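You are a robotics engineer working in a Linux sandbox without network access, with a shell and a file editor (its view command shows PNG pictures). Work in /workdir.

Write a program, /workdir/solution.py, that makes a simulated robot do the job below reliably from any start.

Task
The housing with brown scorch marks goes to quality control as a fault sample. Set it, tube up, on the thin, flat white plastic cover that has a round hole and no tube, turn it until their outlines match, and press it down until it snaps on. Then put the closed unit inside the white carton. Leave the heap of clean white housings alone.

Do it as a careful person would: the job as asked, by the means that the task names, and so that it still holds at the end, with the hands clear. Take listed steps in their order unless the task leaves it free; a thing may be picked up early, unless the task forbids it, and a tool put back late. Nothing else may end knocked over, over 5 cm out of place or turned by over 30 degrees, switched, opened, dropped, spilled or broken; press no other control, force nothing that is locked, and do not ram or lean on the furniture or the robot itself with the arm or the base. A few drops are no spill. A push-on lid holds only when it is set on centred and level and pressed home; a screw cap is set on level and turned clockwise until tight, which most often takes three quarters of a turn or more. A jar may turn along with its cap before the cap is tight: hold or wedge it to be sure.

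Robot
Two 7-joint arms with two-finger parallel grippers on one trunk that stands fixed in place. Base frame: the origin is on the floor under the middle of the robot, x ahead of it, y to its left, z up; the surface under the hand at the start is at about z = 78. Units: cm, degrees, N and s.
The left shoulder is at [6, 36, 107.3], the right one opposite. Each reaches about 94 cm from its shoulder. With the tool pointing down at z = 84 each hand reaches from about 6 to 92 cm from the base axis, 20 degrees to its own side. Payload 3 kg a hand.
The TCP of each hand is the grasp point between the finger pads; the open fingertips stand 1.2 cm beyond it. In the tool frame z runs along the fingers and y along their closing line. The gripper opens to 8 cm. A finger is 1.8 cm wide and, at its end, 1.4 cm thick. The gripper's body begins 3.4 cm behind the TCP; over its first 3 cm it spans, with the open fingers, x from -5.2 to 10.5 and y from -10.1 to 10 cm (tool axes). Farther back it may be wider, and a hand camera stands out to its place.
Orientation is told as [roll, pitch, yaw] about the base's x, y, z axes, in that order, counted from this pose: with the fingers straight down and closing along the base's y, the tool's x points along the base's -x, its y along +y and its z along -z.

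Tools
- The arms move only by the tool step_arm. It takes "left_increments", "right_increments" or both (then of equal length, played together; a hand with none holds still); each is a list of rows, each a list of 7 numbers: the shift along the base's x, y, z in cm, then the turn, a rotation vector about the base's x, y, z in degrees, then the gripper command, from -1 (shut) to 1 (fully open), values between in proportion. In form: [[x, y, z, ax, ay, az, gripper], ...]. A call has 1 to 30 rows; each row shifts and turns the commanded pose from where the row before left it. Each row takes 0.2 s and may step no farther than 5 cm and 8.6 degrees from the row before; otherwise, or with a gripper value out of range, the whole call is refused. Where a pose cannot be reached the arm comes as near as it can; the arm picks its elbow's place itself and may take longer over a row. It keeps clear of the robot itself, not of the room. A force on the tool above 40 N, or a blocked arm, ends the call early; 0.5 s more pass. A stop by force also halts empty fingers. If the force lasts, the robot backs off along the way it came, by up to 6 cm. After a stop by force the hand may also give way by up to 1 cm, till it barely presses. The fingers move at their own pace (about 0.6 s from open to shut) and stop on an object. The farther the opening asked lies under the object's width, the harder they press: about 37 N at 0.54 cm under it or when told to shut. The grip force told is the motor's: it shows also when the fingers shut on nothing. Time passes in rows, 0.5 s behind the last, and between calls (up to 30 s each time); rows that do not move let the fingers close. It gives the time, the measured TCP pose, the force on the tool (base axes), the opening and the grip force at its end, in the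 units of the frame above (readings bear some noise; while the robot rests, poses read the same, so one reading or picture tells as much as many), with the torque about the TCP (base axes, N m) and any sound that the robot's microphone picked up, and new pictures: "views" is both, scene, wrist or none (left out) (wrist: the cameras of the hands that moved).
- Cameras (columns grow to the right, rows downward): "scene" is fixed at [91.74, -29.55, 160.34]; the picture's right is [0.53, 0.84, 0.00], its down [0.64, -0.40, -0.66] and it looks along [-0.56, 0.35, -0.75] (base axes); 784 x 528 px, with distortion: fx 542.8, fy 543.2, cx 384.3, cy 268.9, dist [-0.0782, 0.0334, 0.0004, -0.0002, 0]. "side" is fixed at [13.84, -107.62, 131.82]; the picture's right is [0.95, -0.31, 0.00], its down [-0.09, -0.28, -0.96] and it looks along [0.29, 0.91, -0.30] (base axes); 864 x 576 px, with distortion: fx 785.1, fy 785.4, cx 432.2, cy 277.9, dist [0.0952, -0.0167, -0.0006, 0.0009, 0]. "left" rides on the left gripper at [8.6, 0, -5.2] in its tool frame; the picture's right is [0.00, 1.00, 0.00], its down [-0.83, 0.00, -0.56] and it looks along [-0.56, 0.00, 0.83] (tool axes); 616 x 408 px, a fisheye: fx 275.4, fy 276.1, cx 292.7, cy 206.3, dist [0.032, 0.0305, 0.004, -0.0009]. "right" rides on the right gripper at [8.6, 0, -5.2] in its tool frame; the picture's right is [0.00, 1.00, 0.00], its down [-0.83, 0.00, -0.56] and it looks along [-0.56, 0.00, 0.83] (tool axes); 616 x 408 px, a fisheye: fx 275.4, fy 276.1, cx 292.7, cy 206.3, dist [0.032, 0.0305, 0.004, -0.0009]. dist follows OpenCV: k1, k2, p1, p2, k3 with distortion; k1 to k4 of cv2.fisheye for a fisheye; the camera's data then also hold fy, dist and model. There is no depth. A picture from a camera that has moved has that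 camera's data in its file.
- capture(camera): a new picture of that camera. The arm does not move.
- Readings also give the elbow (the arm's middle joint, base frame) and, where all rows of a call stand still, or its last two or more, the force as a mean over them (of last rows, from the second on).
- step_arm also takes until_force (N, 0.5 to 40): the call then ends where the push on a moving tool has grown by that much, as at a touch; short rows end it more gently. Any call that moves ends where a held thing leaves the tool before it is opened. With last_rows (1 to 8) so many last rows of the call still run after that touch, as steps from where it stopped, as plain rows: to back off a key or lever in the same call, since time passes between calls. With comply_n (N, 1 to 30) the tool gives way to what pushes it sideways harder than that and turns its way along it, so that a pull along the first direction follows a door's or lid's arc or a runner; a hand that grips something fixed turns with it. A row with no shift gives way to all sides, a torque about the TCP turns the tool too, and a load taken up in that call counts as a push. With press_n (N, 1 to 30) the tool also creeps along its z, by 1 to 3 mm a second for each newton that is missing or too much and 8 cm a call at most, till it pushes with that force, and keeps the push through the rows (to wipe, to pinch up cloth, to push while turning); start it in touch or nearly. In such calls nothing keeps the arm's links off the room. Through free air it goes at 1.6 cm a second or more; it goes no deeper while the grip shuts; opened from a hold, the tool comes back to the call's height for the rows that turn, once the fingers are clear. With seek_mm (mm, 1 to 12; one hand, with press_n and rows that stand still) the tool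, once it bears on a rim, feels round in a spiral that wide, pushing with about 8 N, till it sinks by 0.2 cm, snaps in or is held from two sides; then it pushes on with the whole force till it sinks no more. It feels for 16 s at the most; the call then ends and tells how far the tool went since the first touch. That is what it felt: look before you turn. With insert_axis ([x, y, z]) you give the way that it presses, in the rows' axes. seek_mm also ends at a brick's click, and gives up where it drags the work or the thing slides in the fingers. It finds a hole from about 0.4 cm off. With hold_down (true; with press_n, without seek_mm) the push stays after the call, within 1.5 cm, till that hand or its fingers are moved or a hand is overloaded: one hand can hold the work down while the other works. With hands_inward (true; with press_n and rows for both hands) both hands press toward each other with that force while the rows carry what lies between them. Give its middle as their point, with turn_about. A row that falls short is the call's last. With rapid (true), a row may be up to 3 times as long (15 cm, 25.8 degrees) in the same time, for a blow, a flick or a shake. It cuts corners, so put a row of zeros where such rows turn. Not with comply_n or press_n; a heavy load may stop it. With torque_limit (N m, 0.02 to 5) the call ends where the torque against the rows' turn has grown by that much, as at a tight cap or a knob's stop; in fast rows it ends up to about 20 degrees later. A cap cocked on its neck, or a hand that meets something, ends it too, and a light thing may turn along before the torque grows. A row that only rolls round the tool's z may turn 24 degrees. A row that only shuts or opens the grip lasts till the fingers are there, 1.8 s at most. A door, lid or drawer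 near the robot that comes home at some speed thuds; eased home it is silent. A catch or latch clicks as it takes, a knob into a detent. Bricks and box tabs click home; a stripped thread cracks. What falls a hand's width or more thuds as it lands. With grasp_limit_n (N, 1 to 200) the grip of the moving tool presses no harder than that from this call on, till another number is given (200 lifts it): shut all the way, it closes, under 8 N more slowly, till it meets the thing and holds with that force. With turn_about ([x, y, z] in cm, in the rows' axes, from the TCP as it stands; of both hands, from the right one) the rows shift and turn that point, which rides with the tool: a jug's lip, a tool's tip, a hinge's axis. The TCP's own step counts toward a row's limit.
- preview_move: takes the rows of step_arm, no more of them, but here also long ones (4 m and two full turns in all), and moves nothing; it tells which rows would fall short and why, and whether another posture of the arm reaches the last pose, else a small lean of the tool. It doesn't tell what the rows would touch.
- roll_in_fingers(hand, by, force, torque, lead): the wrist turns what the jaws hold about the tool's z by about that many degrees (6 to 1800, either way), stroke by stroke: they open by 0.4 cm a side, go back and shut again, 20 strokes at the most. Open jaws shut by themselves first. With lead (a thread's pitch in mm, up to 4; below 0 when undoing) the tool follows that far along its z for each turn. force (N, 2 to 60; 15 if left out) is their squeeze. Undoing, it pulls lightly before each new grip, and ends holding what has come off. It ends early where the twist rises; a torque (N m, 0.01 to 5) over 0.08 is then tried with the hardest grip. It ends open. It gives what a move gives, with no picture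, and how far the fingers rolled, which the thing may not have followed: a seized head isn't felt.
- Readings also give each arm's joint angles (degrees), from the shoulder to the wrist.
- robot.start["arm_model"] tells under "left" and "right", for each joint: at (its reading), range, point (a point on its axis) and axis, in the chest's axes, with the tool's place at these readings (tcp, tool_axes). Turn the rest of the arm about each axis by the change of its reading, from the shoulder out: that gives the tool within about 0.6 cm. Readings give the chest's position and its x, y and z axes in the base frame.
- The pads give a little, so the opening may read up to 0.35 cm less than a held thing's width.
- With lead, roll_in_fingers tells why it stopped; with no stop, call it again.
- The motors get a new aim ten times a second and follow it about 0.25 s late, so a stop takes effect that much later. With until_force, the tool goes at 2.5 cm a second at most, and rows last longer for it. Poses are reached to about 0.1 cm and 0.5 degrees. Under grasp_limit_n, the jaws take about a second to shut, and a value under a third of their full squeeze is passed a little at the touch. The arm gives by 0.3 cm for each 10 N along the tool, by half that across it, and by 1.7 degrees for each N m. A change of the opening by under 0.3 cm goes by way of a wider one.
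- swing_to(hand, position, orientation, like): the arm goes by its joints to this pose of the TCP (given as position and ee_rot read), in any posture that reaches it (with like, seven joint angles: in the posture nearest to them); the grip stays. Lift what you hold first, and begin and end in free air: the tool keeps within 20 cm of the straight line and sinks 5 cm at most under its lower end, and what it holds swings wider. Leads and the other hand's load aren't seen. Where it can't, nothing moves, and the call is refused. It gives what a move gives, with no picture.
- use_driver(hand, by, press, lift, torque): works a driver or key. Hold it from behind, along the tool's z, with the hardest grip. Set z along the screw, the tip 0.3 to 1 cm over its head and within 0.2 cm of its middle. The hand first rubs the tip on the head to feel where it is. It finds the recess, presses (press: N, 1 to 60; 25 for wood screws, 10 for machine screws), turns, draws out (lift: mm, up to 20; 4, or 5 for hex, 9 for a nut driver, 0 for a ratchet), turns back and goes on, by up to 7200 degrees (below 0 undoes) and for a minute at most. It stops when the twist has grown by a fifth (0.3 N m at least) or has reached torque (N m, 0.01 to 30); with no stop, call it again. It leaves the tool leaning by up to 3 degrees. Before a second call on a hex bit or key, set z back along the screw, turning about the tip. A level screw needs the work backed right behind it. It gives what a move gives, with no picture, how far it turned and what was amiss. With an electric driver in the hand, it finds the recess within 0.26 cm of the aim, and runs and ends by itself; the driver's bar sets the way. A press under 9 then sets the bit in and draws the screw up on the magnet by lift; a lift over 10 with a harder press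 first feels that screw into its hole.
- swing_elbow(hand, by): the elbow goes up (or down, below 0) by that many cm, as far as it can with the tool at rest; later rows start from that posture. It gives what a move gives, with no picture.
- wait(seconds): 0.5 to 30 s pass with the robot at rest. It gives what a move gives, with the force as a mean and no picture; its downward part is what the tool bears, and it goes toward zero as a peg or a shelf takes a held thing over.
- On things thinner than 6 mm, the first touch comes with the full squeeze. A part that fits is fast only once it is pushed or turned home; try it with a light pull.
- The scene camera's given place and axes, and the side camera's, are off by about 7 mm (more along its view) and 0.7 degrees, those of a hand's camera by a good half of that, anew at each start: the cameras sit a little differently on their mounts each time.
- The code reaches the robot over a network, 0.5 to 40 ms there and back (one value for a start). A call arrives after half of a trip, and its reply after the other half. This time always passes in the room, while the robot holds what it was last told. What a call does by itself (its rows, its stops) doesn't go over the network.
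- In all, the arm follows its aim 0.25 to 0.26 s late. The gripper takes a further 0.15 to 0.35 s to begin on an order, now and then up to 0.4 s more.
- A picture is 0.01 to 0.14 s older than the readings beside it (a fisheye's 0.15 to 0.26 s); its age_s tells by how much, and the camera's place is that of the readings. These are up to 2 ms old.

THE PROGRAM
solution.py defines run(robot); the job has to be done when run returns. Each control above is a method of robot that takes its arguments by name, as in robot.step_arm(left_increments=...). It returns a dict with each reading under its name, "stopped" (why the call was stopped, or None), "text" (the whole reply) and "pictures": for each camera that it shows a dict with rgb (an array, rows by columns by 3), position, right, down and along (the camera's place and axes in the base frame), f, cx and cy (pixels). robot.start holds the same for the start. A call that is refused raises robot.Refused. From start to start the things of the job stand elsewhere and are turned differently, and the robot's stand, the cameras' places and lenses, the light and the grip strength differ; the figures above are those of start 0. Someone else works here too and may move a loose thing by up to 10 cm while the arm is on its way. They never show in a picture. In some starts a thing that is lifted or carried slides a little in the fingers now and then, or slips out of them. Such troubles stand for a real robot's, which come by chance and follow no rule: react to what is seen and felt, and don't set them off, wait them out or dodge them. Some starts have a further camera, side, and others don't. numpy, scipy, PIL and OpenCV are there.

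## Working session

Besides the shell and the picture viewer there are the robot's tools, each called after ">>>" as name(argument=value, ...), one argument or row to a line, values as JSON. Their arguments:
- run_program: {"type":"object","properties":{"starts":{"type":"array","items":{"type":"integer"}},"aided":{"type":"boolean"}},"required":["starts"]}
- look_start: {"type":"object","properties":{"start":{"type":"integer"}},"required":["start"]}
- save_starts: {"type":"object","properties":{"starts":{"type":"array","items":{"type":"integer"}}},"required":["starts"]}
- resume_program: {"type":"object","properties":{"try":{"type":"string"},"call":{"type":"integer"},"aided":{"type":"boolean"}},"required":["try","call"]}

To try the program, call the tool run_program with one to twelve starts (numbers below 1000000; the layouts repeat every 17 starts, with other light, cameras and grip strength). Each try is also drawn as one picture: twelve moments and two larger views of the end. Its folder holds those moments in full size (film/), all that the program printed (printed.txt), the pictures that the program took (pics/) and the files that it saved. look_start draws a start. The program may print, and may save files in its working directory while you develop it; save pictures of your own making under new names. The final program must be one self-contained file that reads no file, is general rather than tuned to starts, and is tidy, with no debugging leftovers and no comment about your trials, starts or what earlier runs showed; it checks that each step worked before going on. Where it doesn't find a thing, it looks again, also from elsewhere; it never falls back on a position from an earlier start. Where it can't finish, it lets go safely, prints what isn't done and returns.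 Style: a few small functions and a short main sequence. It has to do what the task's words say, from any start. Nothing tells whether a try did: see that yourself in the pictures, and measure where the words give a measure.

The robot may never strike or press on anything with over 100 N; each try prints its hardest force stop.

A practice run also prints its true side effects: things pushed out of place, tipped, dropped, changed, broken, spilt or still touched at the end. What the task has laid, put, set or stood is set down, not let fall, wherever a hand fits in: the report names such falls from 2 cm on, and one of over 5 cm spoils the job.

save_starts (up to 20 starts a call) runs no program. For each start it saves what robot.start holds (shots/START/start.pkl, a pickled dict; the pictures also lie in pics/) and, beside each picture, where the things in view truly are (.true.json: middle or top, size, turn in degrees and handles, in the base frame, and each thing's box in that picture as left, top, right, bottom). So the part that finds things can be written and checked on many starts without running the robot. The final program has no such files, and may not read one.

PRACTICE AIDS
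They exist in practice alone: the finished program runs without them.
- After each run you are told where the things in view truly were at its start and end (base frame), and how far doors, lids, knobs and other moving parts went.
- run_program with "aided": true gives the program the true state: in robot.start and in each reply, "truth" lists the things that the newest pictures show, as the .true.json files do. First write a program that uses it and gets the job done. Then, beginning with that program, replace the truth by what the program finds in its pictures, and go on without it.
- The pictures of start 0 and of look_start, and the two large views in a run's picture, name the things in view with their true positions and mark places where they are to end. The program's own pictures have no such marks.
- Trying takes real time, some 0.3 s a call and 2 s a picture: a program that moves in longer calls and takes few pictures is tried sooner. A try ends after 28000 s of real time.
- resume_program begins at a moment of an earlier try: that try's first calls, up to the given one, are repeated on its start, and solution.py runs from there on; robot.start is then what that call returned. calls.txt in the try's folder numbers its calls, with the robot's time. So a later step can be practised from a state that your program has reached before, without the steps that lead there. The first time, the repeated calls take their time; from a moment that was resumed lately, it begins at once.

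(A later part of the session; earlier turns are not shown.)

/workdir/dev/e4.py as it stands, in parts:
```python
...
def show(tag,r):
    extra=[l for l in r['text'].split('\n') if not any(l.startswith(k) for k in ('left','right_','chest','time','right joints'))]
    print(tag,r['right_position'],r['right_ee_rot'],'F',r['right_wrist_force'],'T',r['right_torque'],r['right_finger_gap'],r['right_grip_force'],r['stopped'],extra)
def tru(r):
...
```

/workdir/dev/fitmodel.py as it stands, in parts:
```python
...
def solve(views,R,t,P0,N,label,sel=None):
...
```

View /tmp/a.png

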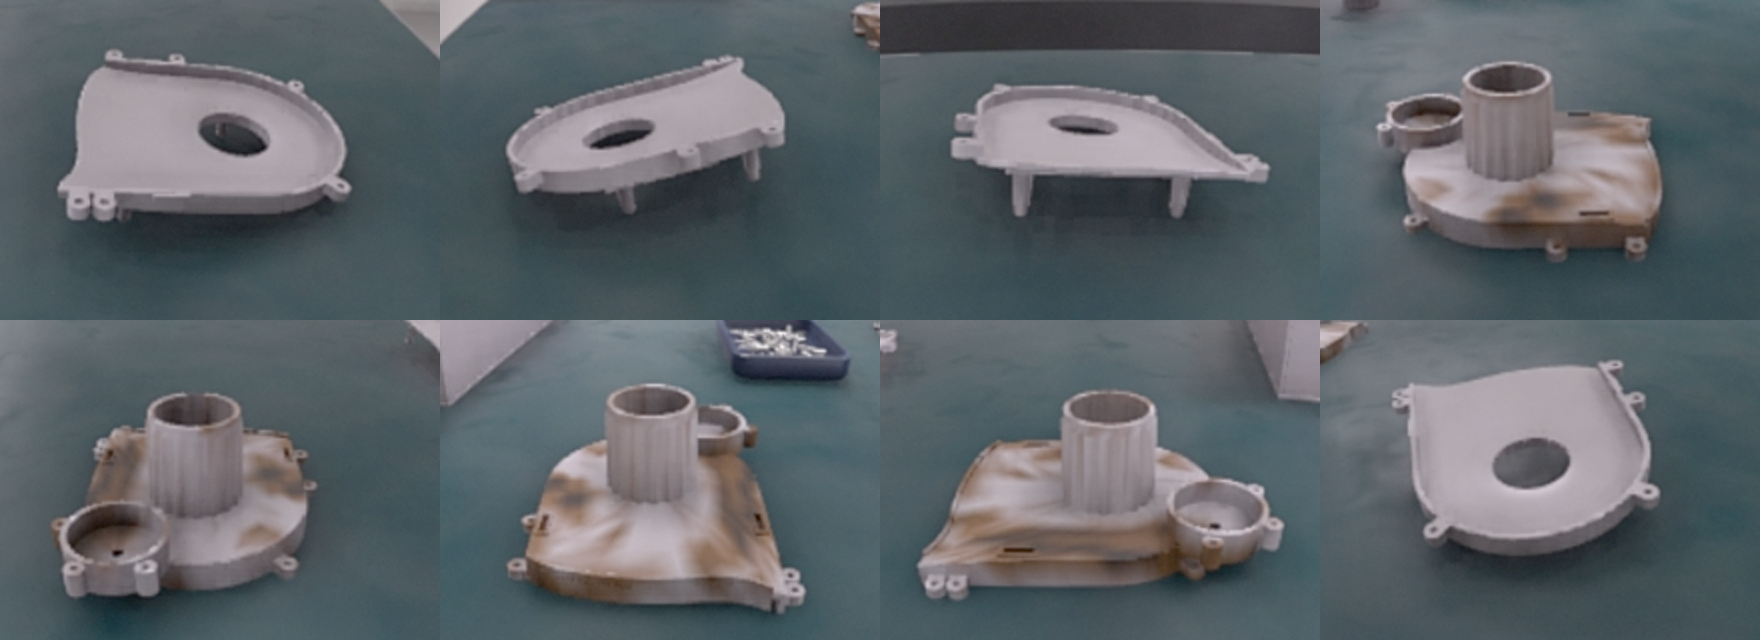

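```bash
cd /workdir; cat > dev/p1_vision.py <<'EOF'
"""Snap the scorched housing onto the flat cover and put the closed unit into the white carton.

Things are found by fitting edge models to the pictures of the hand cameras.
Poses are 4 x 4 matrices in the base frame; lengths are in cm, angles in degrees.
"""
import cv2
import numpy as np
from scipy import ndimage
from scipy.spatial.transform import Rotation

TABLE = 78.0


# ---------------------------------------------------------------- geometry

def frame(shift=(0, 0, 0), turn=(0, 0, 0)):
    """The pose given by a shift and a rotation vector."""
    pose = np.eye(4)
    pose[:3, :3] = cv2.Rodrigues(np.radians(np.array(turn, float)))[0]
    pose[:3, 3] = shift
    return pose


def stand(x, y, yaw):
    """An upright frame on the table."""
    return frame((x, y, TABLE), (0, 0, yaw))


def up(height):
    return frame((0, 0, height))


def inv(pose):
    return np.linalg.inv(pose)


def place(pose, points):
    return np.asarray(points, float) @ pose[:3, :3].T + pose[:3, 3]


def unit(vectors):
    return vectors / (np.linalg.norm(vectors, axis=-1, keepdims=True) + 1e-9)


def rotvec(pose):
    return Rotation.from_matrix(pose[:3, :3]).as_rotvec(degrees=True)


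def heading(pose):
    """The turn about the vertical that is left of a pose when its lean is taken out."""
    return np.degrees(np.arctan2(pose[1, 0] - pose[0, 1], pose[0, 0] + pose[1, 1]))


def apart(a, b):
    return np.linalg.norm(a[:3, 3] - b[:3, 3])


def arc(x, y, radius, start=0, end=360):
    angles = np.radians(np.linspace(start, end, 25))
    return np.c_[x + radius * np.cos(angles), y + radius * np.sin(angles)]


def at_height(line, z):
    return np.c_[line, np.broadcast_to(z, len(line))]


def along(line, spacing):
    """Evenly spaced points on a polyline, and its direction at each."""
    line = np.asarray(line, float)
    way = np.r_[0, np.cumsum(np.linalg.norm(np.diff(line, axis=0), axis=1))]
    marks = np.linspace(0, way[-1], max(5, round(way[-1] / spacing) + 1))
    ends = np.stack([np.interp(marks, way, column) for column in line.T], axis=1)
    return (ends[1:] + ends[:-1]) / 2, unit(np.diff(ends, axis=0))


# ---------------------------------------------------------------- models of the things

RIM, OUTLINE, CREASE = range(3)


class Shape:
    """Edges to look for, and upright prisms (outline, bottom, top) that hide what is behind them.

    Seen from above, a RIM is brighter on its left; an OUTLINE too, but it shows only against
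    the background; a CREASE may be brighter on either side.
    """

    def __init__(self, edges, prisms, rest, spacing, cell):
        samples = [along(line, spacing) for _, line in edges]
        self.points = np.vstack([points for points, _ in samples])
        self.tangents = np.vstack([tangents for _, tangents in samples])
        self.kinds = np.repeat([kind for kind, _ in edges], [len(p) for p, _ in samples])
        self.outward = unit(np.cross(self.tangents, (0, 0, 1)) + (1e-6, 0, 0))
        self.rest, self.cell = rest, cell
        self.bottom, self.top = np.full((400, 400), np.inf), np.full((400, 400), -np.inf)
        for outline, bottom, top in prisms:
            corners = np.round(np.asarray(outline) / cell + 200).astype(np.int32)
            inside = cv2.fillPoly(np.zeros((400, 400), np.uint8), [corners], 1) > 0
            self.bottom[inside] = np.minimum(self.bottom[inside], bottom)
            self.top[inside] = np.maximum(self.top[inside], top)
        self.levels = np.linspace(self.bottom.min(), self.top.max(), 40)

    def blocks(self, eye, points):
        """Whether each line of sight meets the shape before its point, and beyond it."""
        rays = points - eye
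        depth = (self.levels - eye[2]) / rays[:, 2:]
        spots = eye[:2] + depth[..., None] * rays[:, None, :2]
        cols, rows = np.clip(np.round(spots / self.cell + 200), 0, 399).astype(int).transpose(2, 0, 1)
        hit = (self.levels >= self.bottom[rows, cols]) & (self.levels <= self.top[rows, cols]) & (depth > 0)
        return (hit & (depth < 1)).any(axis=1), (hit & (depth >= 1)).any(axis=1)


# Housing and cover share one frame: its origin is on the tube's axis in the plane where they
# meet, z runs up the tube and x toward the open end of the D-shaped outline.
OPEN_END = np.array([(3.66, -3.2), (3.91, -2.86), (4.18, -2.25), (4.34, -1.58), (4.45, -0.8), (4.49, 0),
                     (4.44, 1.42), (4.48, 1.98), (4.64, 2.48), (4.85, 2.92), (4.89, 3.2)])
WALL = np.vstack([OPEN_END[-1], arc(0, 0, 3.2, 90, 270), OPEN_END[0]])
BODY = np.vstack([WALL, OPEN_END])
LUGS = [(-2.58, -2.39, 223), (1.31, -3.52, 270), (3.36, -3.52, 270),
        (4.39, 3.52, 90), (3.84, 3.52, 90), (-2.2, 2.76, 129)]
CUP = (-2.82, 1.9)
CUP_LUGS = [(-4.06, 1.01, 216), (-4.13, 2.63, 151), (-2.42, 3.35, 75)]
TUBE_RADIUS, TUBE_TOP = 1.23, 3.46
ON_LEGS = frame((0, 0, 1.67), (-8.4, -9.7, 0))


def lug_edges(lugs, z):
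    lines = [arc(x, y, 0.26, facing - 100, facing + 100) for x, y, facing in lugs]
    lines += [arc(x, y, 0.11)[::-1] for x, y, _ in lugs]
    return [(RIM, at_height(line, z)) for line in lines]


def ring_edges(x, y, radius, z):
    return [(RIM, at_height(line, z)) for line in (arc(x, y, radius), arc(x, y, radius - 0.16)[::-1])]


def cover_shape():
    edges = [(RIM, at_height(WALL, 0)), (RIM, at_height(arc(0, 0, 1.07)[::-1], -0.45)),
             (RIM, at_height(OPEN_END, np.interp(OPEN_END[:, 1], (-3.2, 0, 2, 3.2), (-0.3, -0.17, -0.16, 0))))]
    prisms = [(arc(x, y, 0.26), -0.35, -0.05) for x, y, _ in LUGS]
    return Shape(edges + lug_edges(LUGS, 0), prisms, ON_LEGS, 0.14, 0.04)


def housing_shape(closed):
    bottom = -0.65 if closed else 0
    edges = [(OUTLINE, at_height(line, z)) for line, z in
             ((BODY, 0.85), (WALL, bottom), (arc(*CUP, 1.36), 0.65))]
    edges += lug_edges(LUGS[:-1], 0.33) + lug_edges(CUP_LUGS, 1.5)
    edges += ring_edges(*CUP, 1.36, 1.5) + ring_edges(0, 0, TUBE_RADIUS, TUBE_TOP)
    prisms = [(BODY, bottom, 0.85), (arc(*CUP, 1.36), 0.65, 1.5), (arc(0, 0, TUBE_RADIUS), 0.85, TUBE_TOP)]
    prisms += [(arc(x, y, 0.26), bottom / 2, 0.33) for x, y, _ in LUGS]
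    prisms += [(arc(x, y, 0.26), 0.75, 1.5) for x, y, _ in CUP_LUGS]
    return Shape(edges, prisms, ON_LEGS if closed else np.eye(4), 0.14, 0.04)


# The carton's frame lies in the middle of its floor; the end at -x is open.
# Its walls (from, to, height) are a short one with its flap, the closed end and the one with the top flap.
CARTON_WALLS = [((-17.0, -10.05), (-10.25, -11.75), 8.0), ((-10.25, -11.75), (10.25, -11.75), 9.2),
                ((10.25, -11.75), (10.25, 11.75), 9.2), ((10.25, 11.75), (-10.25, 11.75), 14.2)]


def carton_shape():
    corners = np.array([(-10.25, -11.75), (10.25, -11.75), (10.25, 11.75), (-10.25, 11.75)])
    lines = [at_height(corners[:3], 9.2), at_height(corners[[0, 1, 2, 3, 0]], 0.15)]
    lines += [[(x, y, 0), (x, y, 9.2)] for x, y in corners]
    lines += [[(10.25, 11.75, 9.2), (10.25, 12.3, 14.2), (-10.25, 12.3, 14.2), (-10.25, 11.75, 9.2)],
              [(-10.25, -11.75, 8.0), (-17.0, -10.05, 8.0), (-17.0, -10.05, 0.3)],
              [(-10.25, 7.4, 0.2), (-18.7, 7.4, 1.9), (-18.7, -9.0, 1.9), (-10.25, -9.0, 0.2)]]
    prisms = [([a, b], 1.5, height - 1) for a, b, height in CARTON_WALLS]
    return Shape([(CREASE, line) for line in lines], prisms, np.eye(4), 0.7, 0.25)


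COVER, HOUSING, UNIT, CARTON = cover_shape(), housing_shape(False), housing_shape(True), carton_shape()


# ---------------------------------------------------------------- pictures

def sample(image, pixels):
    return ndimage.map_coordinates(image, [pixels[..., 1], pixels[..., 0]], order=1, mode="nearest")


class View:
    """A picture of a hand's fisheye camera, with the hand's state at that moment."""

    def __init__(self, picture, hand):
        self.lens, self.hand, self.tool, self.gap = picture, hand, hand.pose, hand.gap
        self.rgb = cv2.GaussianBlur(picture["rgb"].astype(np.float32), (0, 0), 0.6)
        axes = Rotation.from_matrix(np.array([picture["right"], picture["down"], picture["along"]]).T)
        self.nominal = frame(picture["position"], axes.as_rotvec(degrees=True))

    def camera(self, mount=None):
        mount = self.hand.mount if mount is None else mount
        return self.nominal @ frame(mount[:3], mount[3:])

    def project(self, points, mount=None):
        lens, rays = self.lens, place(inv(self.camera(mount)), points)
        angle = np.arctan2(np.hypot(rays[..., 0], rays[..., 1]), rays[..., 2])
        bent = angle * np.polyval([*lens["dist"][::-1], 1], angle ** 2)
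        return unit(rays[..., :2]) * bent[..., None] * (lens["f"], lens["fy"]) + (lens["cx"], lens["cy"])

    def shows(self, points):
        """Whether points lie within the picture and are not behind the gripper."""
        pixels = self.project(points)
        shown = ((pixels > 4) & (pixels < np.array(self.rgb.shape[1::-1]) - 5)).all(axis=-1)
        shown &= np.linalg.norm(pixels - (self.lens["cx"], self.lens["cy"]), axis=-1) < 1.12 * self.lens["f"]
        eye, points = (inv(self.tool) @ self.camera())[:3, 3], place(inv(self.tool), points)
        for x in (3.4, 1.1, 0.0, -1.1):
            depth = (x - eye[0]) / (points[..., 0] - eye[0])
            _, y, z = np.moveaxis(eye + depth[..., None] * (points - eye), -1, 0)
            beside = np.abs(y) - self.gap / 2
            finger = (x < 2) & (z < 1.5) & (beside > -0.2) & (beside < 1.9 + np.maximum(0, -z))
            shown &= ~((depth > 0) & (depth < 1) & (finger | (z < -3.2)))
        return shown

    def edges(self, shape, pose, held=None):
        """The shape's edge points that should show: their indices, pixels and normals in the picture."""
        eye = self.camera()[:3, 3]
        beside = shape.points + 2 * shape.cell * shape.outward + (0, 0, 0.02)
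        hidden, backed = shape.blocks(place(inv(pose), eye), beside)
        keep = ~hidden & ~(backed & (shape.kinds == OUTLINE)) & self.shows(place(pose, shape.points))
        if held is not None:
            to_held = inv(self.tool @ held)
            for margin in ((0, 0, 0), (0.15, 0, 0), (-0.15, 0, 0), (0, 0.15, 0), (0, -0.15, 0)):
                keep &= ~UNIT.blocks(place(to_held, eye) + margin, place(to_held @ pose, shape.points) + margin)[0]
        index = np.flatnonzero(keep)
        pixels, ahead, outside = (self.project(place(pose, shape.points[index] + 0.02 * step))
                                  for step in (0, shape.tangents[index], shape.outward[index]))
        normals = unit((ahead - pixels)[:, ::-1] * (1, -1))
        normals *= np.where(((outside - pixels) * normals).sum(axis=1) < 0, -1, 1)[:, None]
        return index, pixels, normals

    def match(self, shape, pose, reach, held=None):
        """For each edge point that should show, the best edge in the picture within reach (pixels)."""
        index, pixels, normals = self.edges(shape, pose, held)
        steps = np.arange(-reach - 0.5, reach + 0.6, 0.25)
        profiles = sample(self.rgb[..., 0], pixels[:, None] + steps[:, None] * normals[:, None])
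        drops, steps = profiles[:, :-4] - profiles[:, 4:], steps[2:-2]
        drops = np.where(shape.kinds[index, None] == CREASE, np.abs(drops), np.maximum(drops, 0))
        best = (drops * np.exp(-(steps / reach) ** 2)).argmax(axis=1)
        near = np.abs(steps - steps[best, None]) < 1.1
        weights = np.where(near, drops, 0) ** 4 + 1e-9
        offsets = (weights * steps).sum(axis=1) / weights.sum(axis=1)
        height = drops[np.arange(len(best)), best]
        return index, pixels + offsets[:, None] * normals, normals, height ** 2 / (height ** 2 + 12), offsets

    def agreement(self, shape, pose, held=None):
        """How well the picture bears out the shape at this pose, from 0 to 1."""
        *_, strength, offsets = self.match(shape, pose, 3, held)
        return (strength * np.exp(-(offsets / 1.3) ** 2)).sum() / max(len(strength), 0.15 * len(shape.points))


# ---------------------------------------------------------------- finding things

ON_TABLE = (2, 2, 0.15, 0.4, 0.4, 20)
MOUNT_SPREAD = (0.45, 0.45, 0.45, 0.45, 0.45, 0.45)


def fit(shape, views, base, rest, spread, held=None, calibrate=False):
    """Refine the pose base @ rest. It may give way by about spread (shifts, turns) in the axes of base.

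    With calibrate, the error of the camera's mount is estimated too and kept with the hand.
    """
    hand = views[0].hand
    state = np.r_[np.zeros(7), hand.mount if calibrate else []]
    stiffness = 1 / np.r_[spread, 0.3, MOUNT_SPREAD if calibrate else []] ** 2

    def pose_of(state):
        return base @ frame(state[:3], state[3:6]) @ rest

    def misses(state, matches):
        mount = state[7:] if calibrate else None
        return np.concatenate([
            ((view.project(place(pose_of(state), shape.points[index]), mount) - pixels) * normals).sum(axis=1)
            + state[6] for view, (index, pixels, normals, _, _) in zip(views, matches)])

    for reach in (12, 9, 6, 6, 4, 3, 2, 2)[0 if calibrate else 2:]:
        matches = [view.match(shape, pose_of(state), reach, held) for view in views]
        strength = np.concatenate([match[3] for match in matches])
        start = misses(state, matches)
        slopes = np.stack([(misses(state + 0.01 * e, matches) - start) / 0.01 for e in np.eye(len(state))], axis=1)
        step = np.zeros(len(state))
        for _ in range(5):
            weighted = slopes.T * strength / (1 + ((start + slopes @ step) / (0.35 * reach)) ** 2) ** 2 / 3
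            step = -np.linalg.solve(weighted @ slopes + np.diag(stiffness), weighted @ start + stiffness * state)
        state += step
        if calibrate:
            hand.mount = state[7:].copy()
    return pose_of(state)


def sweep(shape, view, x, y, radius, step, held=None):
    """Try the resting shape at every turn and place near (x, y); give the most promising stands."""
    centre = view.project(np.array([(x, y, TABLE), (x + step, y, TABLE), (x, y + step, TABLE)]))
    blur = max(1.0, 0.6 * np.linalg.norm(centre[1:] - centre[0], axis=1).max())
    slope = np.stack([ndimage.gaussian_filter(view.rgb[..., 0], blur, order=o) for o in ((0, 1), (1, 0))], axis=-1)
    slope /= np.linalg.norm(slope, axis=-1, keepdims=True) + 5 / blur
    shifts = np.mgrid[-radius:radius + step:step, -radius:radius + step:step].reshape(2, -1).T
    results = []
    for yaw in range(0, 360, 5):
        pose = stand(x, y, yaw) @ shape.rest
        index, pixels, normals = (part[::2] for part in view.edges(shape, pose, held))
        points = place(pose, shape.points[index])
        motion = np.stack([view.project(points + axis) - pixels for axis in np.eye(3)[:2]], axis=1)
        spots = np.clip(np.round(pixels[:, None] + shifts @ motion), 0, np.array(slope.shape[1::-1]) - 1).astype(int)
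        drops = -(slope[spots[..., 1], spots[..., 0]] * normals[:, None]).sum(axis=-1)
        drops = np.where(shape.kinds[index, None] == CREASE, np.abs(drops), drops)
        scores = drops.sum(axis=0) / max(len(index), 0.1 * len(shape.points))
        results.append((scores.max(), *(shifts[scores.argmax()] + (x, y)), yaw))
    scores = np.array([result[0] for result in results])
    peaks = np.flatnonzero(scores == ndimage.maximum_filter1d(scores, 7, mode="wrap"))
    return [stand(*results[i][1:]) for i in sorted(peaks, key=lambda i: -scores[i])[:3]]
EOF
cat > dev/off.py <<'EOF'
import sys,pickle,time,types,importlib; sys.path.insert(0,'/workdir/dev')
import numpy as np, cv2
from p1_vision import *
class FakeHand:
    def __init__(s): s.mount=np.zeros(6); s.pose=None; s.gap=8
def mkview(shot,hand,gap=8):
    p,R=shot['pose']; M=np.eye(4); M[:3,:3]=R; M[:3,3]=p; hand.pose=M; hand.gap=gap
    return View(shot['pic'],hand)
def draw(view,items,size=420,pad=15,held=None):
    ms=[view.match(sh,po,3,held if sh is COVER or sh is CARTON else None) for sh,po in items]
    px=np.vstack([m[1]-m[4][:,None]*m[2] for m in ms]); 
    if len(px)==0: return np.zeros((size,size,3),np.uint8)
    lo,hi=px.min(0)-pad,px.max(0)+pad; k=size/(hi-lo).max(); c=(lo+hi)/2
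    M=np.array([[k,0,size/2-k*c[0]],[0,k,size/2-k*c[1]]])
    im=cv2.warpAffine((255*(view.lens['rgb'][:,:,::-1]/255.)**.75).astype(np.uint8),M,(size,size),flags=cv2.INTER_CUBIC)
    for m in ms:
        for p,s,o in zip(m[1]-m[4][:,None]*m[2],m[3],m[4]):
            q=M@[*p,1]; good=s*np.exp(-(o/1.3)**2)>.4
            cv2.circle(im,(int(round(q[0])),int(round(q[1]))),1,(0,255,0) if good else (0,0,255),-1)
    return im
def sheet(tiles,fn,n=4):
    tiles=list(tiles)
    while len(tiles)%n: tiles.append(tiles[0]*0)
    cv2.imwrite(fn,np.vstack([np.hstack(tiles[i:i+n]) for i in range(0,len(tiles),n)]))
def desc(P): return f"{np.round(P[:3,3],2)} yaw {heading(P):.1f} lean {np.degrees(np.arccos(min(1,P[2,2]))):.1f}"
EOF
cat > dev/t1.py <<'EOF'
from off import *
tiles=[]
for s in range(9):
    S={x['tag']:x for x in pickle.load(open(f'runs/007_start{s}/shots.pkl','rb'))}
    tr={}
    for x in S.values(): tr.update({t['name']:t for t in x['r']['truth']})
    R,L=FakeHand(),FakeHand(); vr,vl=mkview(S['survey_right'],R),mkview(S['survey_left'],L)
    out={}
    for nm,sh,v,rad,st in (('scorched housing',HOUSING,vr,2.4,.3),('plastic cover',COVER,vr,2.4,.3),('white carton',CARTON,vl,7,.7)):
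        c=np.array(tr[nm]['centre'][:2])+np.random.uniform(-.3,.3,2)*rad; t0=time.time()
        P=[fit(sh,[v],b,sh.rest,ON_TABLE) for b in sweep(sh,v,*c,rad,st)]
        sc=[v.agreement(sh,p) for p in P]; p=P[np.argmax(sc)]; out[nm]=p
        print(s,nm[-7:],np.round(sc,2),desc(p),'true',tr[nm]['centre'][:2],tr[nm]['yaw'],f'{time.time()-t0:.1f}s')
        if s in (1,4): tiles.append(draw(v,[(sh,p)]))
    vs=[mkview(S[k],R) for k in ('housing_0_0','housing_-45_0','housing_45_0')]
    p=fit(HOUSING,vs,out['scorched housing'],np.eye(4),ON_TABLE,calibrate=True)
    print('   calib',R.mount.round(2),desc(p),[round(v.agreement(HOUSING,p),2) for v in vs])
    if s in (1,4): tiles.append(draw(vs[1],[(HOUSING,p)]))
sheet(tiles,'/tmp/a.png')
EOF
python3 dev/t1.py
```

```text
0 housing [0.65 0.29 0.34] [68.16 -4.49 78.01] yaw -89.7 lean 0.1 true [68.0, -5.3] -90.0 0.9s
0 c cover [0.74 0.43 0.37] [ 52.51 -19.63  79.73] yaw 11.7 lean 12.8 true [53.3, -19.9] 12.0 0.6s
0  carton [0.52 0.67 0.46] [50.11 16.23 77.91] yaw -8.2 lean 0.3 true [50.3, 16.2] -9.0 0.7s
   calib [-0.33 -0.45  0.09 -0.16 -0.11 -0.07] [68.   -5.04 78.04] yaw -89.7 lean 0.2 [np.float64(0.81), np.float64(0.78), np.float64(0.82)]
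1 housing [0.59 0.31 0.27] [67.6  -1.   77.96] yaw -89.9 lean 0.1 true [68.0, -0.3] -90.0 0.9s
1 c cover [0.77 0.38 0.32] [ 67.57 -24.16  79.68] yaw 129.4 lean 12.8 true [67.6, -22.6] 130.0 0.6s
1  carton [0.68 0.33 0.39] [52.24 45.85 77.85] yaw -66.7 lean 0.3 true [52.3, 45.9] -67.0 0.8s
   calib [ 0.39  0.25 -0.22 -0.21  0.16  0.08] [ 6.803e+01 -7.000e-02  7.792e+01] yaw -90.3 lean 0.1 [np.float64(0.73), np.float64(0.74), np.float64(0.73)]
2 housing [0.62 0.33 0.32] [67.35  0.13 78.  ] yaw -89.4 lean 0.0 true [68.0, -0.3] -90.0 0.9s
2 c cover [0.77 0.38 0.32] [ 69.92 -37.61  79.67] yaw -100.5 lean 12.8 true [70.2, -38.9] -100.0 0.6s
2  carton [0.64 0.41 0.41] [53.31 33.65 77.69] yaw 8.9 lean 0.3 true [53.0, 33.0] 9.0 0.7s
   calib [-0.01  0.44 -0.04 -0.17 -0.08 -0.05] [6.799e+01 3.000e-02 7.797e+01] yaw -89.7 lean 0.1 [np.float64(0.8), np.float64(0.79), np.float64(0.81)]
3 housing [0.6  0.32 0.22] [ 62.51 -10.25  78.02] yaw -89.4 lean 0.0 true [63.0, -10.3] -90.0 1.0s
3 c cover [0.72 0.36 0.34] [ 77.26 -14.91  79.73] yaw 19.4 lean 12.9 true [78.6, -14.5] 19.0 0.7s
3  carton [0.76 0.38 0.43] [59.95 22.75 78.19] yaw -89.9 lean 0.1 true [59.8, 22.2] -90.0 0.8s
   calib [ 0.23  0.12  0.51 -0.35  0.21  0.15] [63.03 -9.98 78.05] yaw -89.6 lean 0.1 [np.float64(0.77), np.float64(0.78), np.float64(0.8)]
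4 housing [0.62 0.25 0.32] [68.42 -5.59 77.98] yaw -89.5 lean 0.0 true [68.0, -5.3] -90.0 1.3s
4 c cover [0.72 0.32 0.28] [ 79.89 -26.33  79.7 ] yaw -122.6 lean 12.8 true [78.8, -26.5] -122.0 0.9s
4  carton [0.72 0.43 0.37] [51.85 17.88 78.12] yaw 167.0 lean 0.0 true [51.9, 18.1] 167.0 0.8s
   calib [ 0.47 -0.39 -0.01  0.06  0.17  0.04] [67.98 -5.   78.01] yaw -90.0 lean 0.1 [np.float64(0.76), np.float64(0.77), np.float64(0.78)]
5 housing [0.56 0.27 0.23] [67.92 -4.74 77.99] yaw -89.2 lean 0.0 true [68.0, -5.3] -90.0 1.3s
5 c cover [0.64 0.39 0.35] [ 53.15 -22.68  79.74] yaw -22.1 lean 12.8 true [54.2, -23.2] -22.0 0.9s
5  carton [0.76 0.4  0.43] [51.64 21.49 77.97] yaw 1.6 lean 0.1 true [52.1, 21.7] 1.0 1.1s
   calib [-0.18 -0.05  0.29 -0.09 -0.04  0.02] [67.96 -5.06 78.02] yaw -89.9 lean 0.1 [np.float64(0.68), np.float64(0.69), np.float64(0.69)]
6 housing [0.55 0.29 0.25] [63.44 -0.1  77.98] yaw -89.8 lean 0.0 true [63.0, -0.3] -90.0 1.1s
6 c cover [0.71 0.39 0.34] [ 64.11 -22.72  79.69] yaw 176.2 lean 12.8 true [62.8, -22.4] 177.0 0.7s
6  carton [0.6  0.3  0.41] [48.58 43.73 77.75] yaw -52.4 lean 0.1 true [48.7, 44.1] -53.0 1.0s
   calib [ 0.21 -0.44 -0.2  -0.02 -0.06 -0.1 ] [6.301e+01 1.000e-02 7.798e+01] yaw -90.0 lean 0.1 [np.float64(0.65), np.float64(0.65), np.float64(0.64)]
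7 housing [0.67 0.33 0.26] [63.01  0.27 78.01] yaw -90.0 lean 0.1 true [63.0, -0.3] -90.0 0.9s
7 c cover [0.64 0.47 0.42] [ 70.37 -17.3   79.72] yaw -108.2 lean 12.8 true [70.0, -18.3] -107.0 0.8s
7  carton [0.67 0.37 0.46] [48.21 23.95 78.15] yaw 15.9 lean 0.1 true [48.3, 24.2] 15.0 0.7s
   calib [ 0.04  0.12  0.22  0.06 -0.13 -0.09] [6.299e+01 1.000e-02 7.802e+01] yaw -90.1 lean 0.1 [np.float64(0.84), np.float64(0.82), np.float64(0.85)]
8 housing [0.64 0.65 0.33] [68.24 -4.7  78.  ] yaw -89.4 lean 0.0 true [68.0, -5.3] -90.0 1.3s
8 c cover [0.72 0.34 0.35] [ 61.76 -39.74  79.69] yaw 173.1 lean 12.8 true [60.4, -39.9] 173.0 0.9s
8  carton [0.65 0.43 0.39] [54.48 28.58 78.22] yaw 35.6 lean 0.2 true [54.8, 29.4] 36.0 0.8s
   calib [-0.19 -0.29 -0.08  0.02 -0.06 -0.03] [68.01 -4.97 78.01] yaw -89.7 lean 0.1 [np.float64(0.83), np.float64(0.8), np.float64(0.79)]
```

View /tmp/a.png

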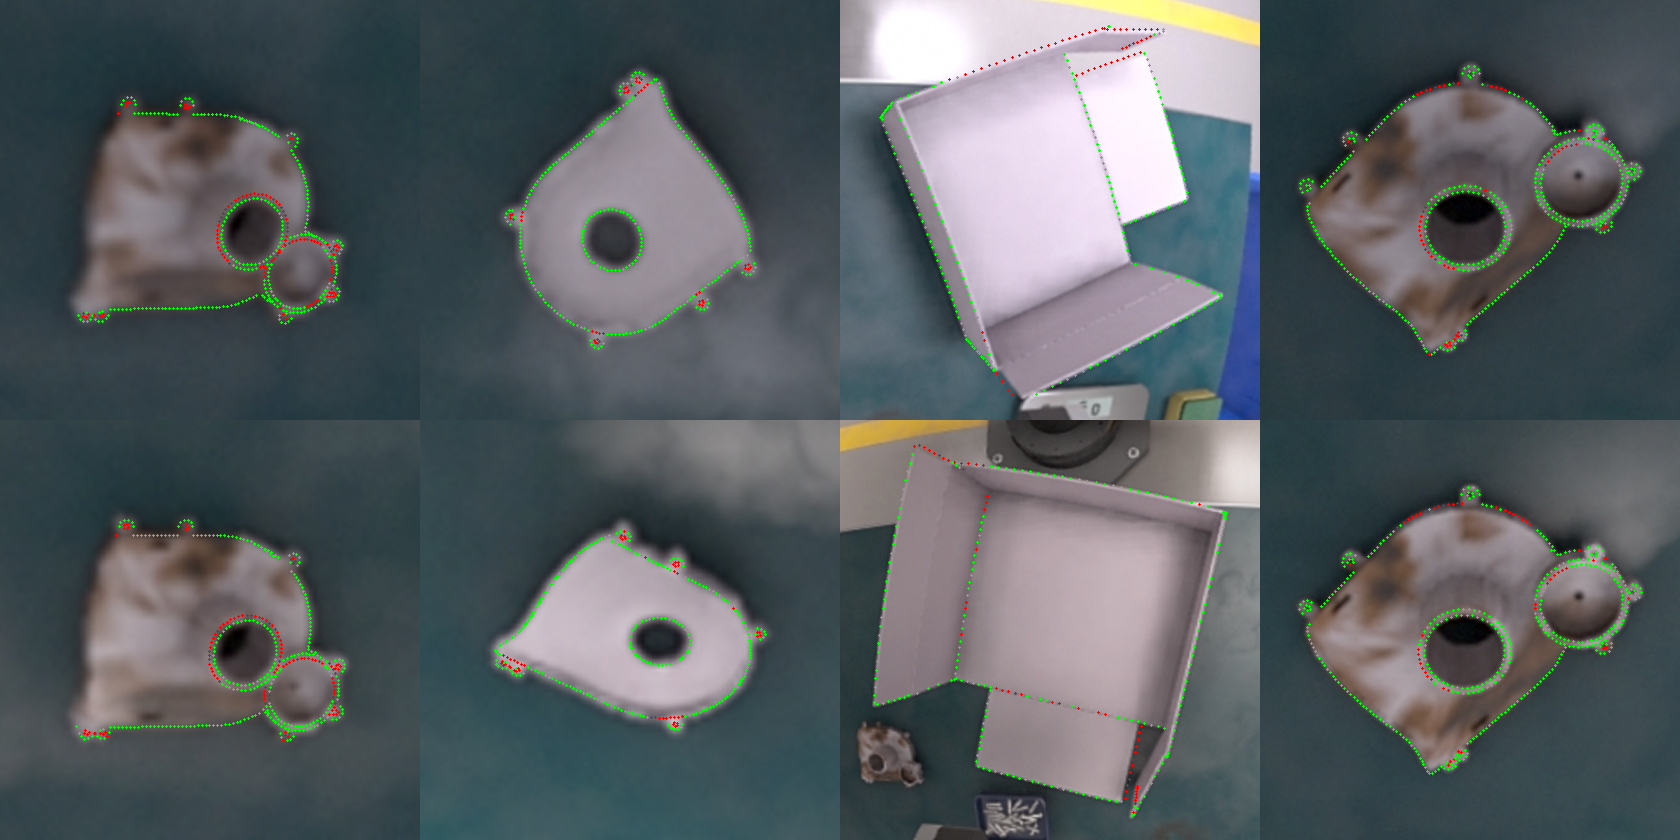

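```bash
cd /workdir; python3 - <<'EOF'
s=open('dev/p1_vision.py').read()
s=s.replace("(-18.7, -9.0, 1.9), (-10.25, -9.0, 0.2)]]","(-18.7, -11.5, 1.9), (-10.25, -11.5, 0.2)]]")
s=s.replace('''    Seen from above, a RIM is brighter on its left; an OUTLINE too, but it shows only against
    the background; a CREASE may be brighter on either side.
''','''    Seen from above, a RIM is brighter on its left. A CREASE may be brighter on either side, and
    so may an OUTLINE, which shows only against the background.
''')
s=s.replace('''def lug_edges(lugs, z):
    lines = [arc(x, y, 0.26, facing - 100, facing + 100) for x, y, facing in lugs]
    lines += [arc(x, y, 0.11)[::-1] for x, y, _ in lugs]
    return [(RIM, at_height(line, z)) for line in lines]
''','''def lug_edges(lugs, z):
    lines = [arc(x, y, 0.26, facing - 100, facing + 100) for x, y, facing in lugs]
    lines += [arc(x, y, 0.11)[::-1] for x, y, _ in lugs]
    return [(RIM, at_height(line, z)) for line in lines]
''')
s=s.replace("drops = np.where(shape.kinds[index, None] == CREASE, np.abs(drops), np.maximum(drops, 0))","drops = np.where(shape.kinds[index, None] == RIM, np.maximum(drops, 0), np.abs(drops))")
s=s.replace("drops = np.where(shape.kinds[index, None] == CREASE, np.abs(drops), drops)","drops = np.where(shape.kinds[index, None] == RIM, drops, np.abs(drops))")
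s+='''

CELL = 0.5
GRID = np.moveaxis(np.mgrid[15:100:CELL, -75:75:CELL], 0, -1)


def colours(view, points):
    pixels = view.project(points)
    return [sample(view.rgb[..., channel], pixels) for channel in range(3)]


def top_view(view, height):
    """The red, green and blue that the view shows at GRID, this high over the table, and where it shows."""
    points = np.dstack([GRID, np.full(GRID.shape[:2], TABLE + height)])
    return *colours(view, points), view.shows(points)


def bare_table(views):
    """Where on GRID at least one view shows the teal table top."""
    bare = np.zeros(GRID.shape[:2], bool)
    for view in views:
        red, green, blue, shown = top_view(view, 0)
        bare |= shown & (red < 0.88 * green) & (blue < 1.6 * green) & (green < 1.25 * blue)
    return ndimage.binary_opening(bare, iterations=1)


def warmth(red, blue):
    return (red - blue) / (red + blue + 20)


def is_scorched(view, pose):
    """Whether the top of the housing at this pose is blotched with brown."""
    points = place(pose, np.vstack([at_height(along(BODY * size, 0.3)[0], 0.9) for size in (0.55, 0.7, 0.85)]))
    red, _, blue = colours(view, points)
    low, high = np.percentile(warmth(red, blue), (20, 90))
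    return high - low > 0.09


def likely_places(shape, view):
    """Places where the view shows a patch of about the shape's size and colour, best first."""
    red, green, blue, shown = top_view(view, 2)
    if shape in (HOUSING, UNIT):
        warm = warmth(red, blue)
        mark = np.clip(warm, 0, 0.25) * (warm < 0.5) * (green < 0.9 * red)
    else:
        mark = np.clip(red / np.percentile(red[shown], 97), 0, 0.7) * (np.abs(warmth(red, blue)) < 0.2)
    table = cv2.convexHull(cv2.findNonZero(bare_table([view]).astype(np.uint8)))
    mark = mark * shown * cv2.fillConvexPoly(np.zeros(shown.shape), table, 1)
    size = (8 if shape is CARTON else 2.5) / CELL
    response = ndimage.gaussian_filter(mark, size)
    if shape is not CARTON:
        response -= 1.5 * ndimage.gaussian_filter(mark, 2.2 * size)
    peaks = (response == ndimage.maximum_filter(response, int(2 * size))) & (response > 0)
    return GRID[peaks][np.argsort(-response[peaks])][:2 if shape is CARTON else 4]


def is_there(shape, view, pose, held=None):
    return view.agreement(shape, pose, held) > 0.5 and (shape not in (HOUSING, UNIT) or is_scorched(view, pose))


def locate(shape, view, last=None, held=None):
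    """The pose of the resting shape in this view, or None. A place where it was last seen is tried first."""
    def refined(base):
        return fit(shape, [view], base, shape.rest, ON_TABLE, held)

    if last is not None:
        pose = refined(stand(*last[:2, 3], heading(last)))
        if is_there(shape, view, pose, held):
            return pose
    radius, step = (9, 0.75) if shape is CARTON else (2.7, 0.3)
    for x, y in likely_places(shape, view):
        poses = [refined(base) for base in sweep(shape, view, x, y, radius, step, held)]
        pose = max(poses, key=lambda pose: view.agreement(shape, pose, held))
        if is_there(shape, view, pose, held):
            return pose
    return None
'''
open('dev/p1_vision.py','w').write(s)
EOF
cat > dev/t2.py <<'EOF'
from off import *
import p1_vision as V, json, glob
tiles=[]
def report(s,tag,v,tr):
    for nm,sh in (('scorched housing',HOUSING),('plastic cover',COVER),('white carton',CARTON)):
        if nm not in tr: continue
        c=np.array(tr[nm]['centre']); lp=likely_places(sh,v); t0=time.time()
        rank=[i for i,p in enumerate(lp) if np.hypot(*(p-c[:2]))<(9 if sh is CARTON else 3.5)]
        p=locate(sh,v); vis=v.shows(c[None])[0]
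        if p is None: res='none' if vis else '-'
        else:
            e=np.hypot(*(p[:2,3]-c[:2])); dy=(heading(p)-tr[nm]['yaw']+180)%360-180
            res=f'{v.agreement(sh,p):.2f}'+('' if e<2.3 and abs(dy)<5 else f' WRONG {e:.1f} {dy:.0f}')
        print(f' | {nm[-7:]} r{rank} {res}',end='')
    print()
for s in range(9):
    S={x['tag']:x for x in pickle.load(open(f'runs/007_start{s}/shots.pkl','rb'))}
    tr={}
    for x in S.values(): tr.update({t['name']:t for t in x['r']['truth']})
    R,L=FakeHand(),FakeHand(); vr,vl=mkview(S['survey_right'],R),mkview(S['survey_left'],L)
    for tag,v in (('R',vr),('L',vl)):
        print(s,tag,end=''); report(s,tag,v,tr)
    tiles.append(np.dstack([bare_table([vr,vl]),bare_table([vr]),bare_table([vl])]).astype(np.uint8)*255)
sheet([cv2.resize(t,None,fx=1.5,fy=1.5) for t in tiles],'/tmp/a.png',3)
EOF
time python3 dev/t2.py
```

```text
0 R | housing r[2] 0.65 | c cover r[] 0.64 WRONG 66.2 -54 |  carton r[0] 0.62
0 L | housing r[0] 0.60 | c cover r[1] 0.80 |  carton r[0] 0.70
1 R | housing r[2] 0.59 | c cover r[3] 0.59 WRONG 44.1 139 |  carton r[0] 0.66
1 L | housing r[1] 0.57 | c cover r[0] 0.68 |  carton r[0] 0.70
2 R | housing r[2] 0.62 | c cover r[0] 0.77 |  carton r[0] 0.72
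2 L | housing r[1] 0.58 | c cover r[1] 0.79 WRONG 3.6 -1 |  carton r[0] 0.65
3 R | housing r[1] 0.60 | c cover r[0] 0.72 |  carton r[0] 0.79
3 L | housing r[0] 0.58 | c cover r[0] 0.73 |  carton r[0] 0.77
4 R | housing r[2] 0.62 | c cover r[2] 0.60 WRONG 59.4 101 |  carton r[0] 0.64
4 L | housing r[0] 0.57 | c cover r[1] 0.70 |  carton r[0] 0.74
5 R | housing r[2] none | c cover r[3] 0.63 WRONG 67.8 2 |  carton r[0] 0.62
5 L | housing r[1] 0.60 | c cover r[1] 0.75 |  carton r[0] 0.77
6 R | housing r[0] none | c cover r[] 0.52 WRONG 53.5 -172 |  carton r[1] 0.83
6 L | housing r[1] 0.53 | c cover r[0] 0.72 |  carton r[0] 0.62
7 R | housing r[2] 0.67 | c cover r[] 0.55 WRONG 53.9 111 |  carton r[0] 0.71
7 L | housing r[1] 0.60 | c cover r[0] 0.70 |  carton r[0] 0.69
8 R | housing r[1] 0.65 | c cover r[2] 0.66 WRONG 79.5 141 |  carton r[0] 0.65
8 L | housing r[1] 0.56 | c cover r[] 0.68 WRONG 97.0 14 |  carton r[0] 0.60
real	1m58.505s
user	1m57.853s
sys	0m0.458s
```

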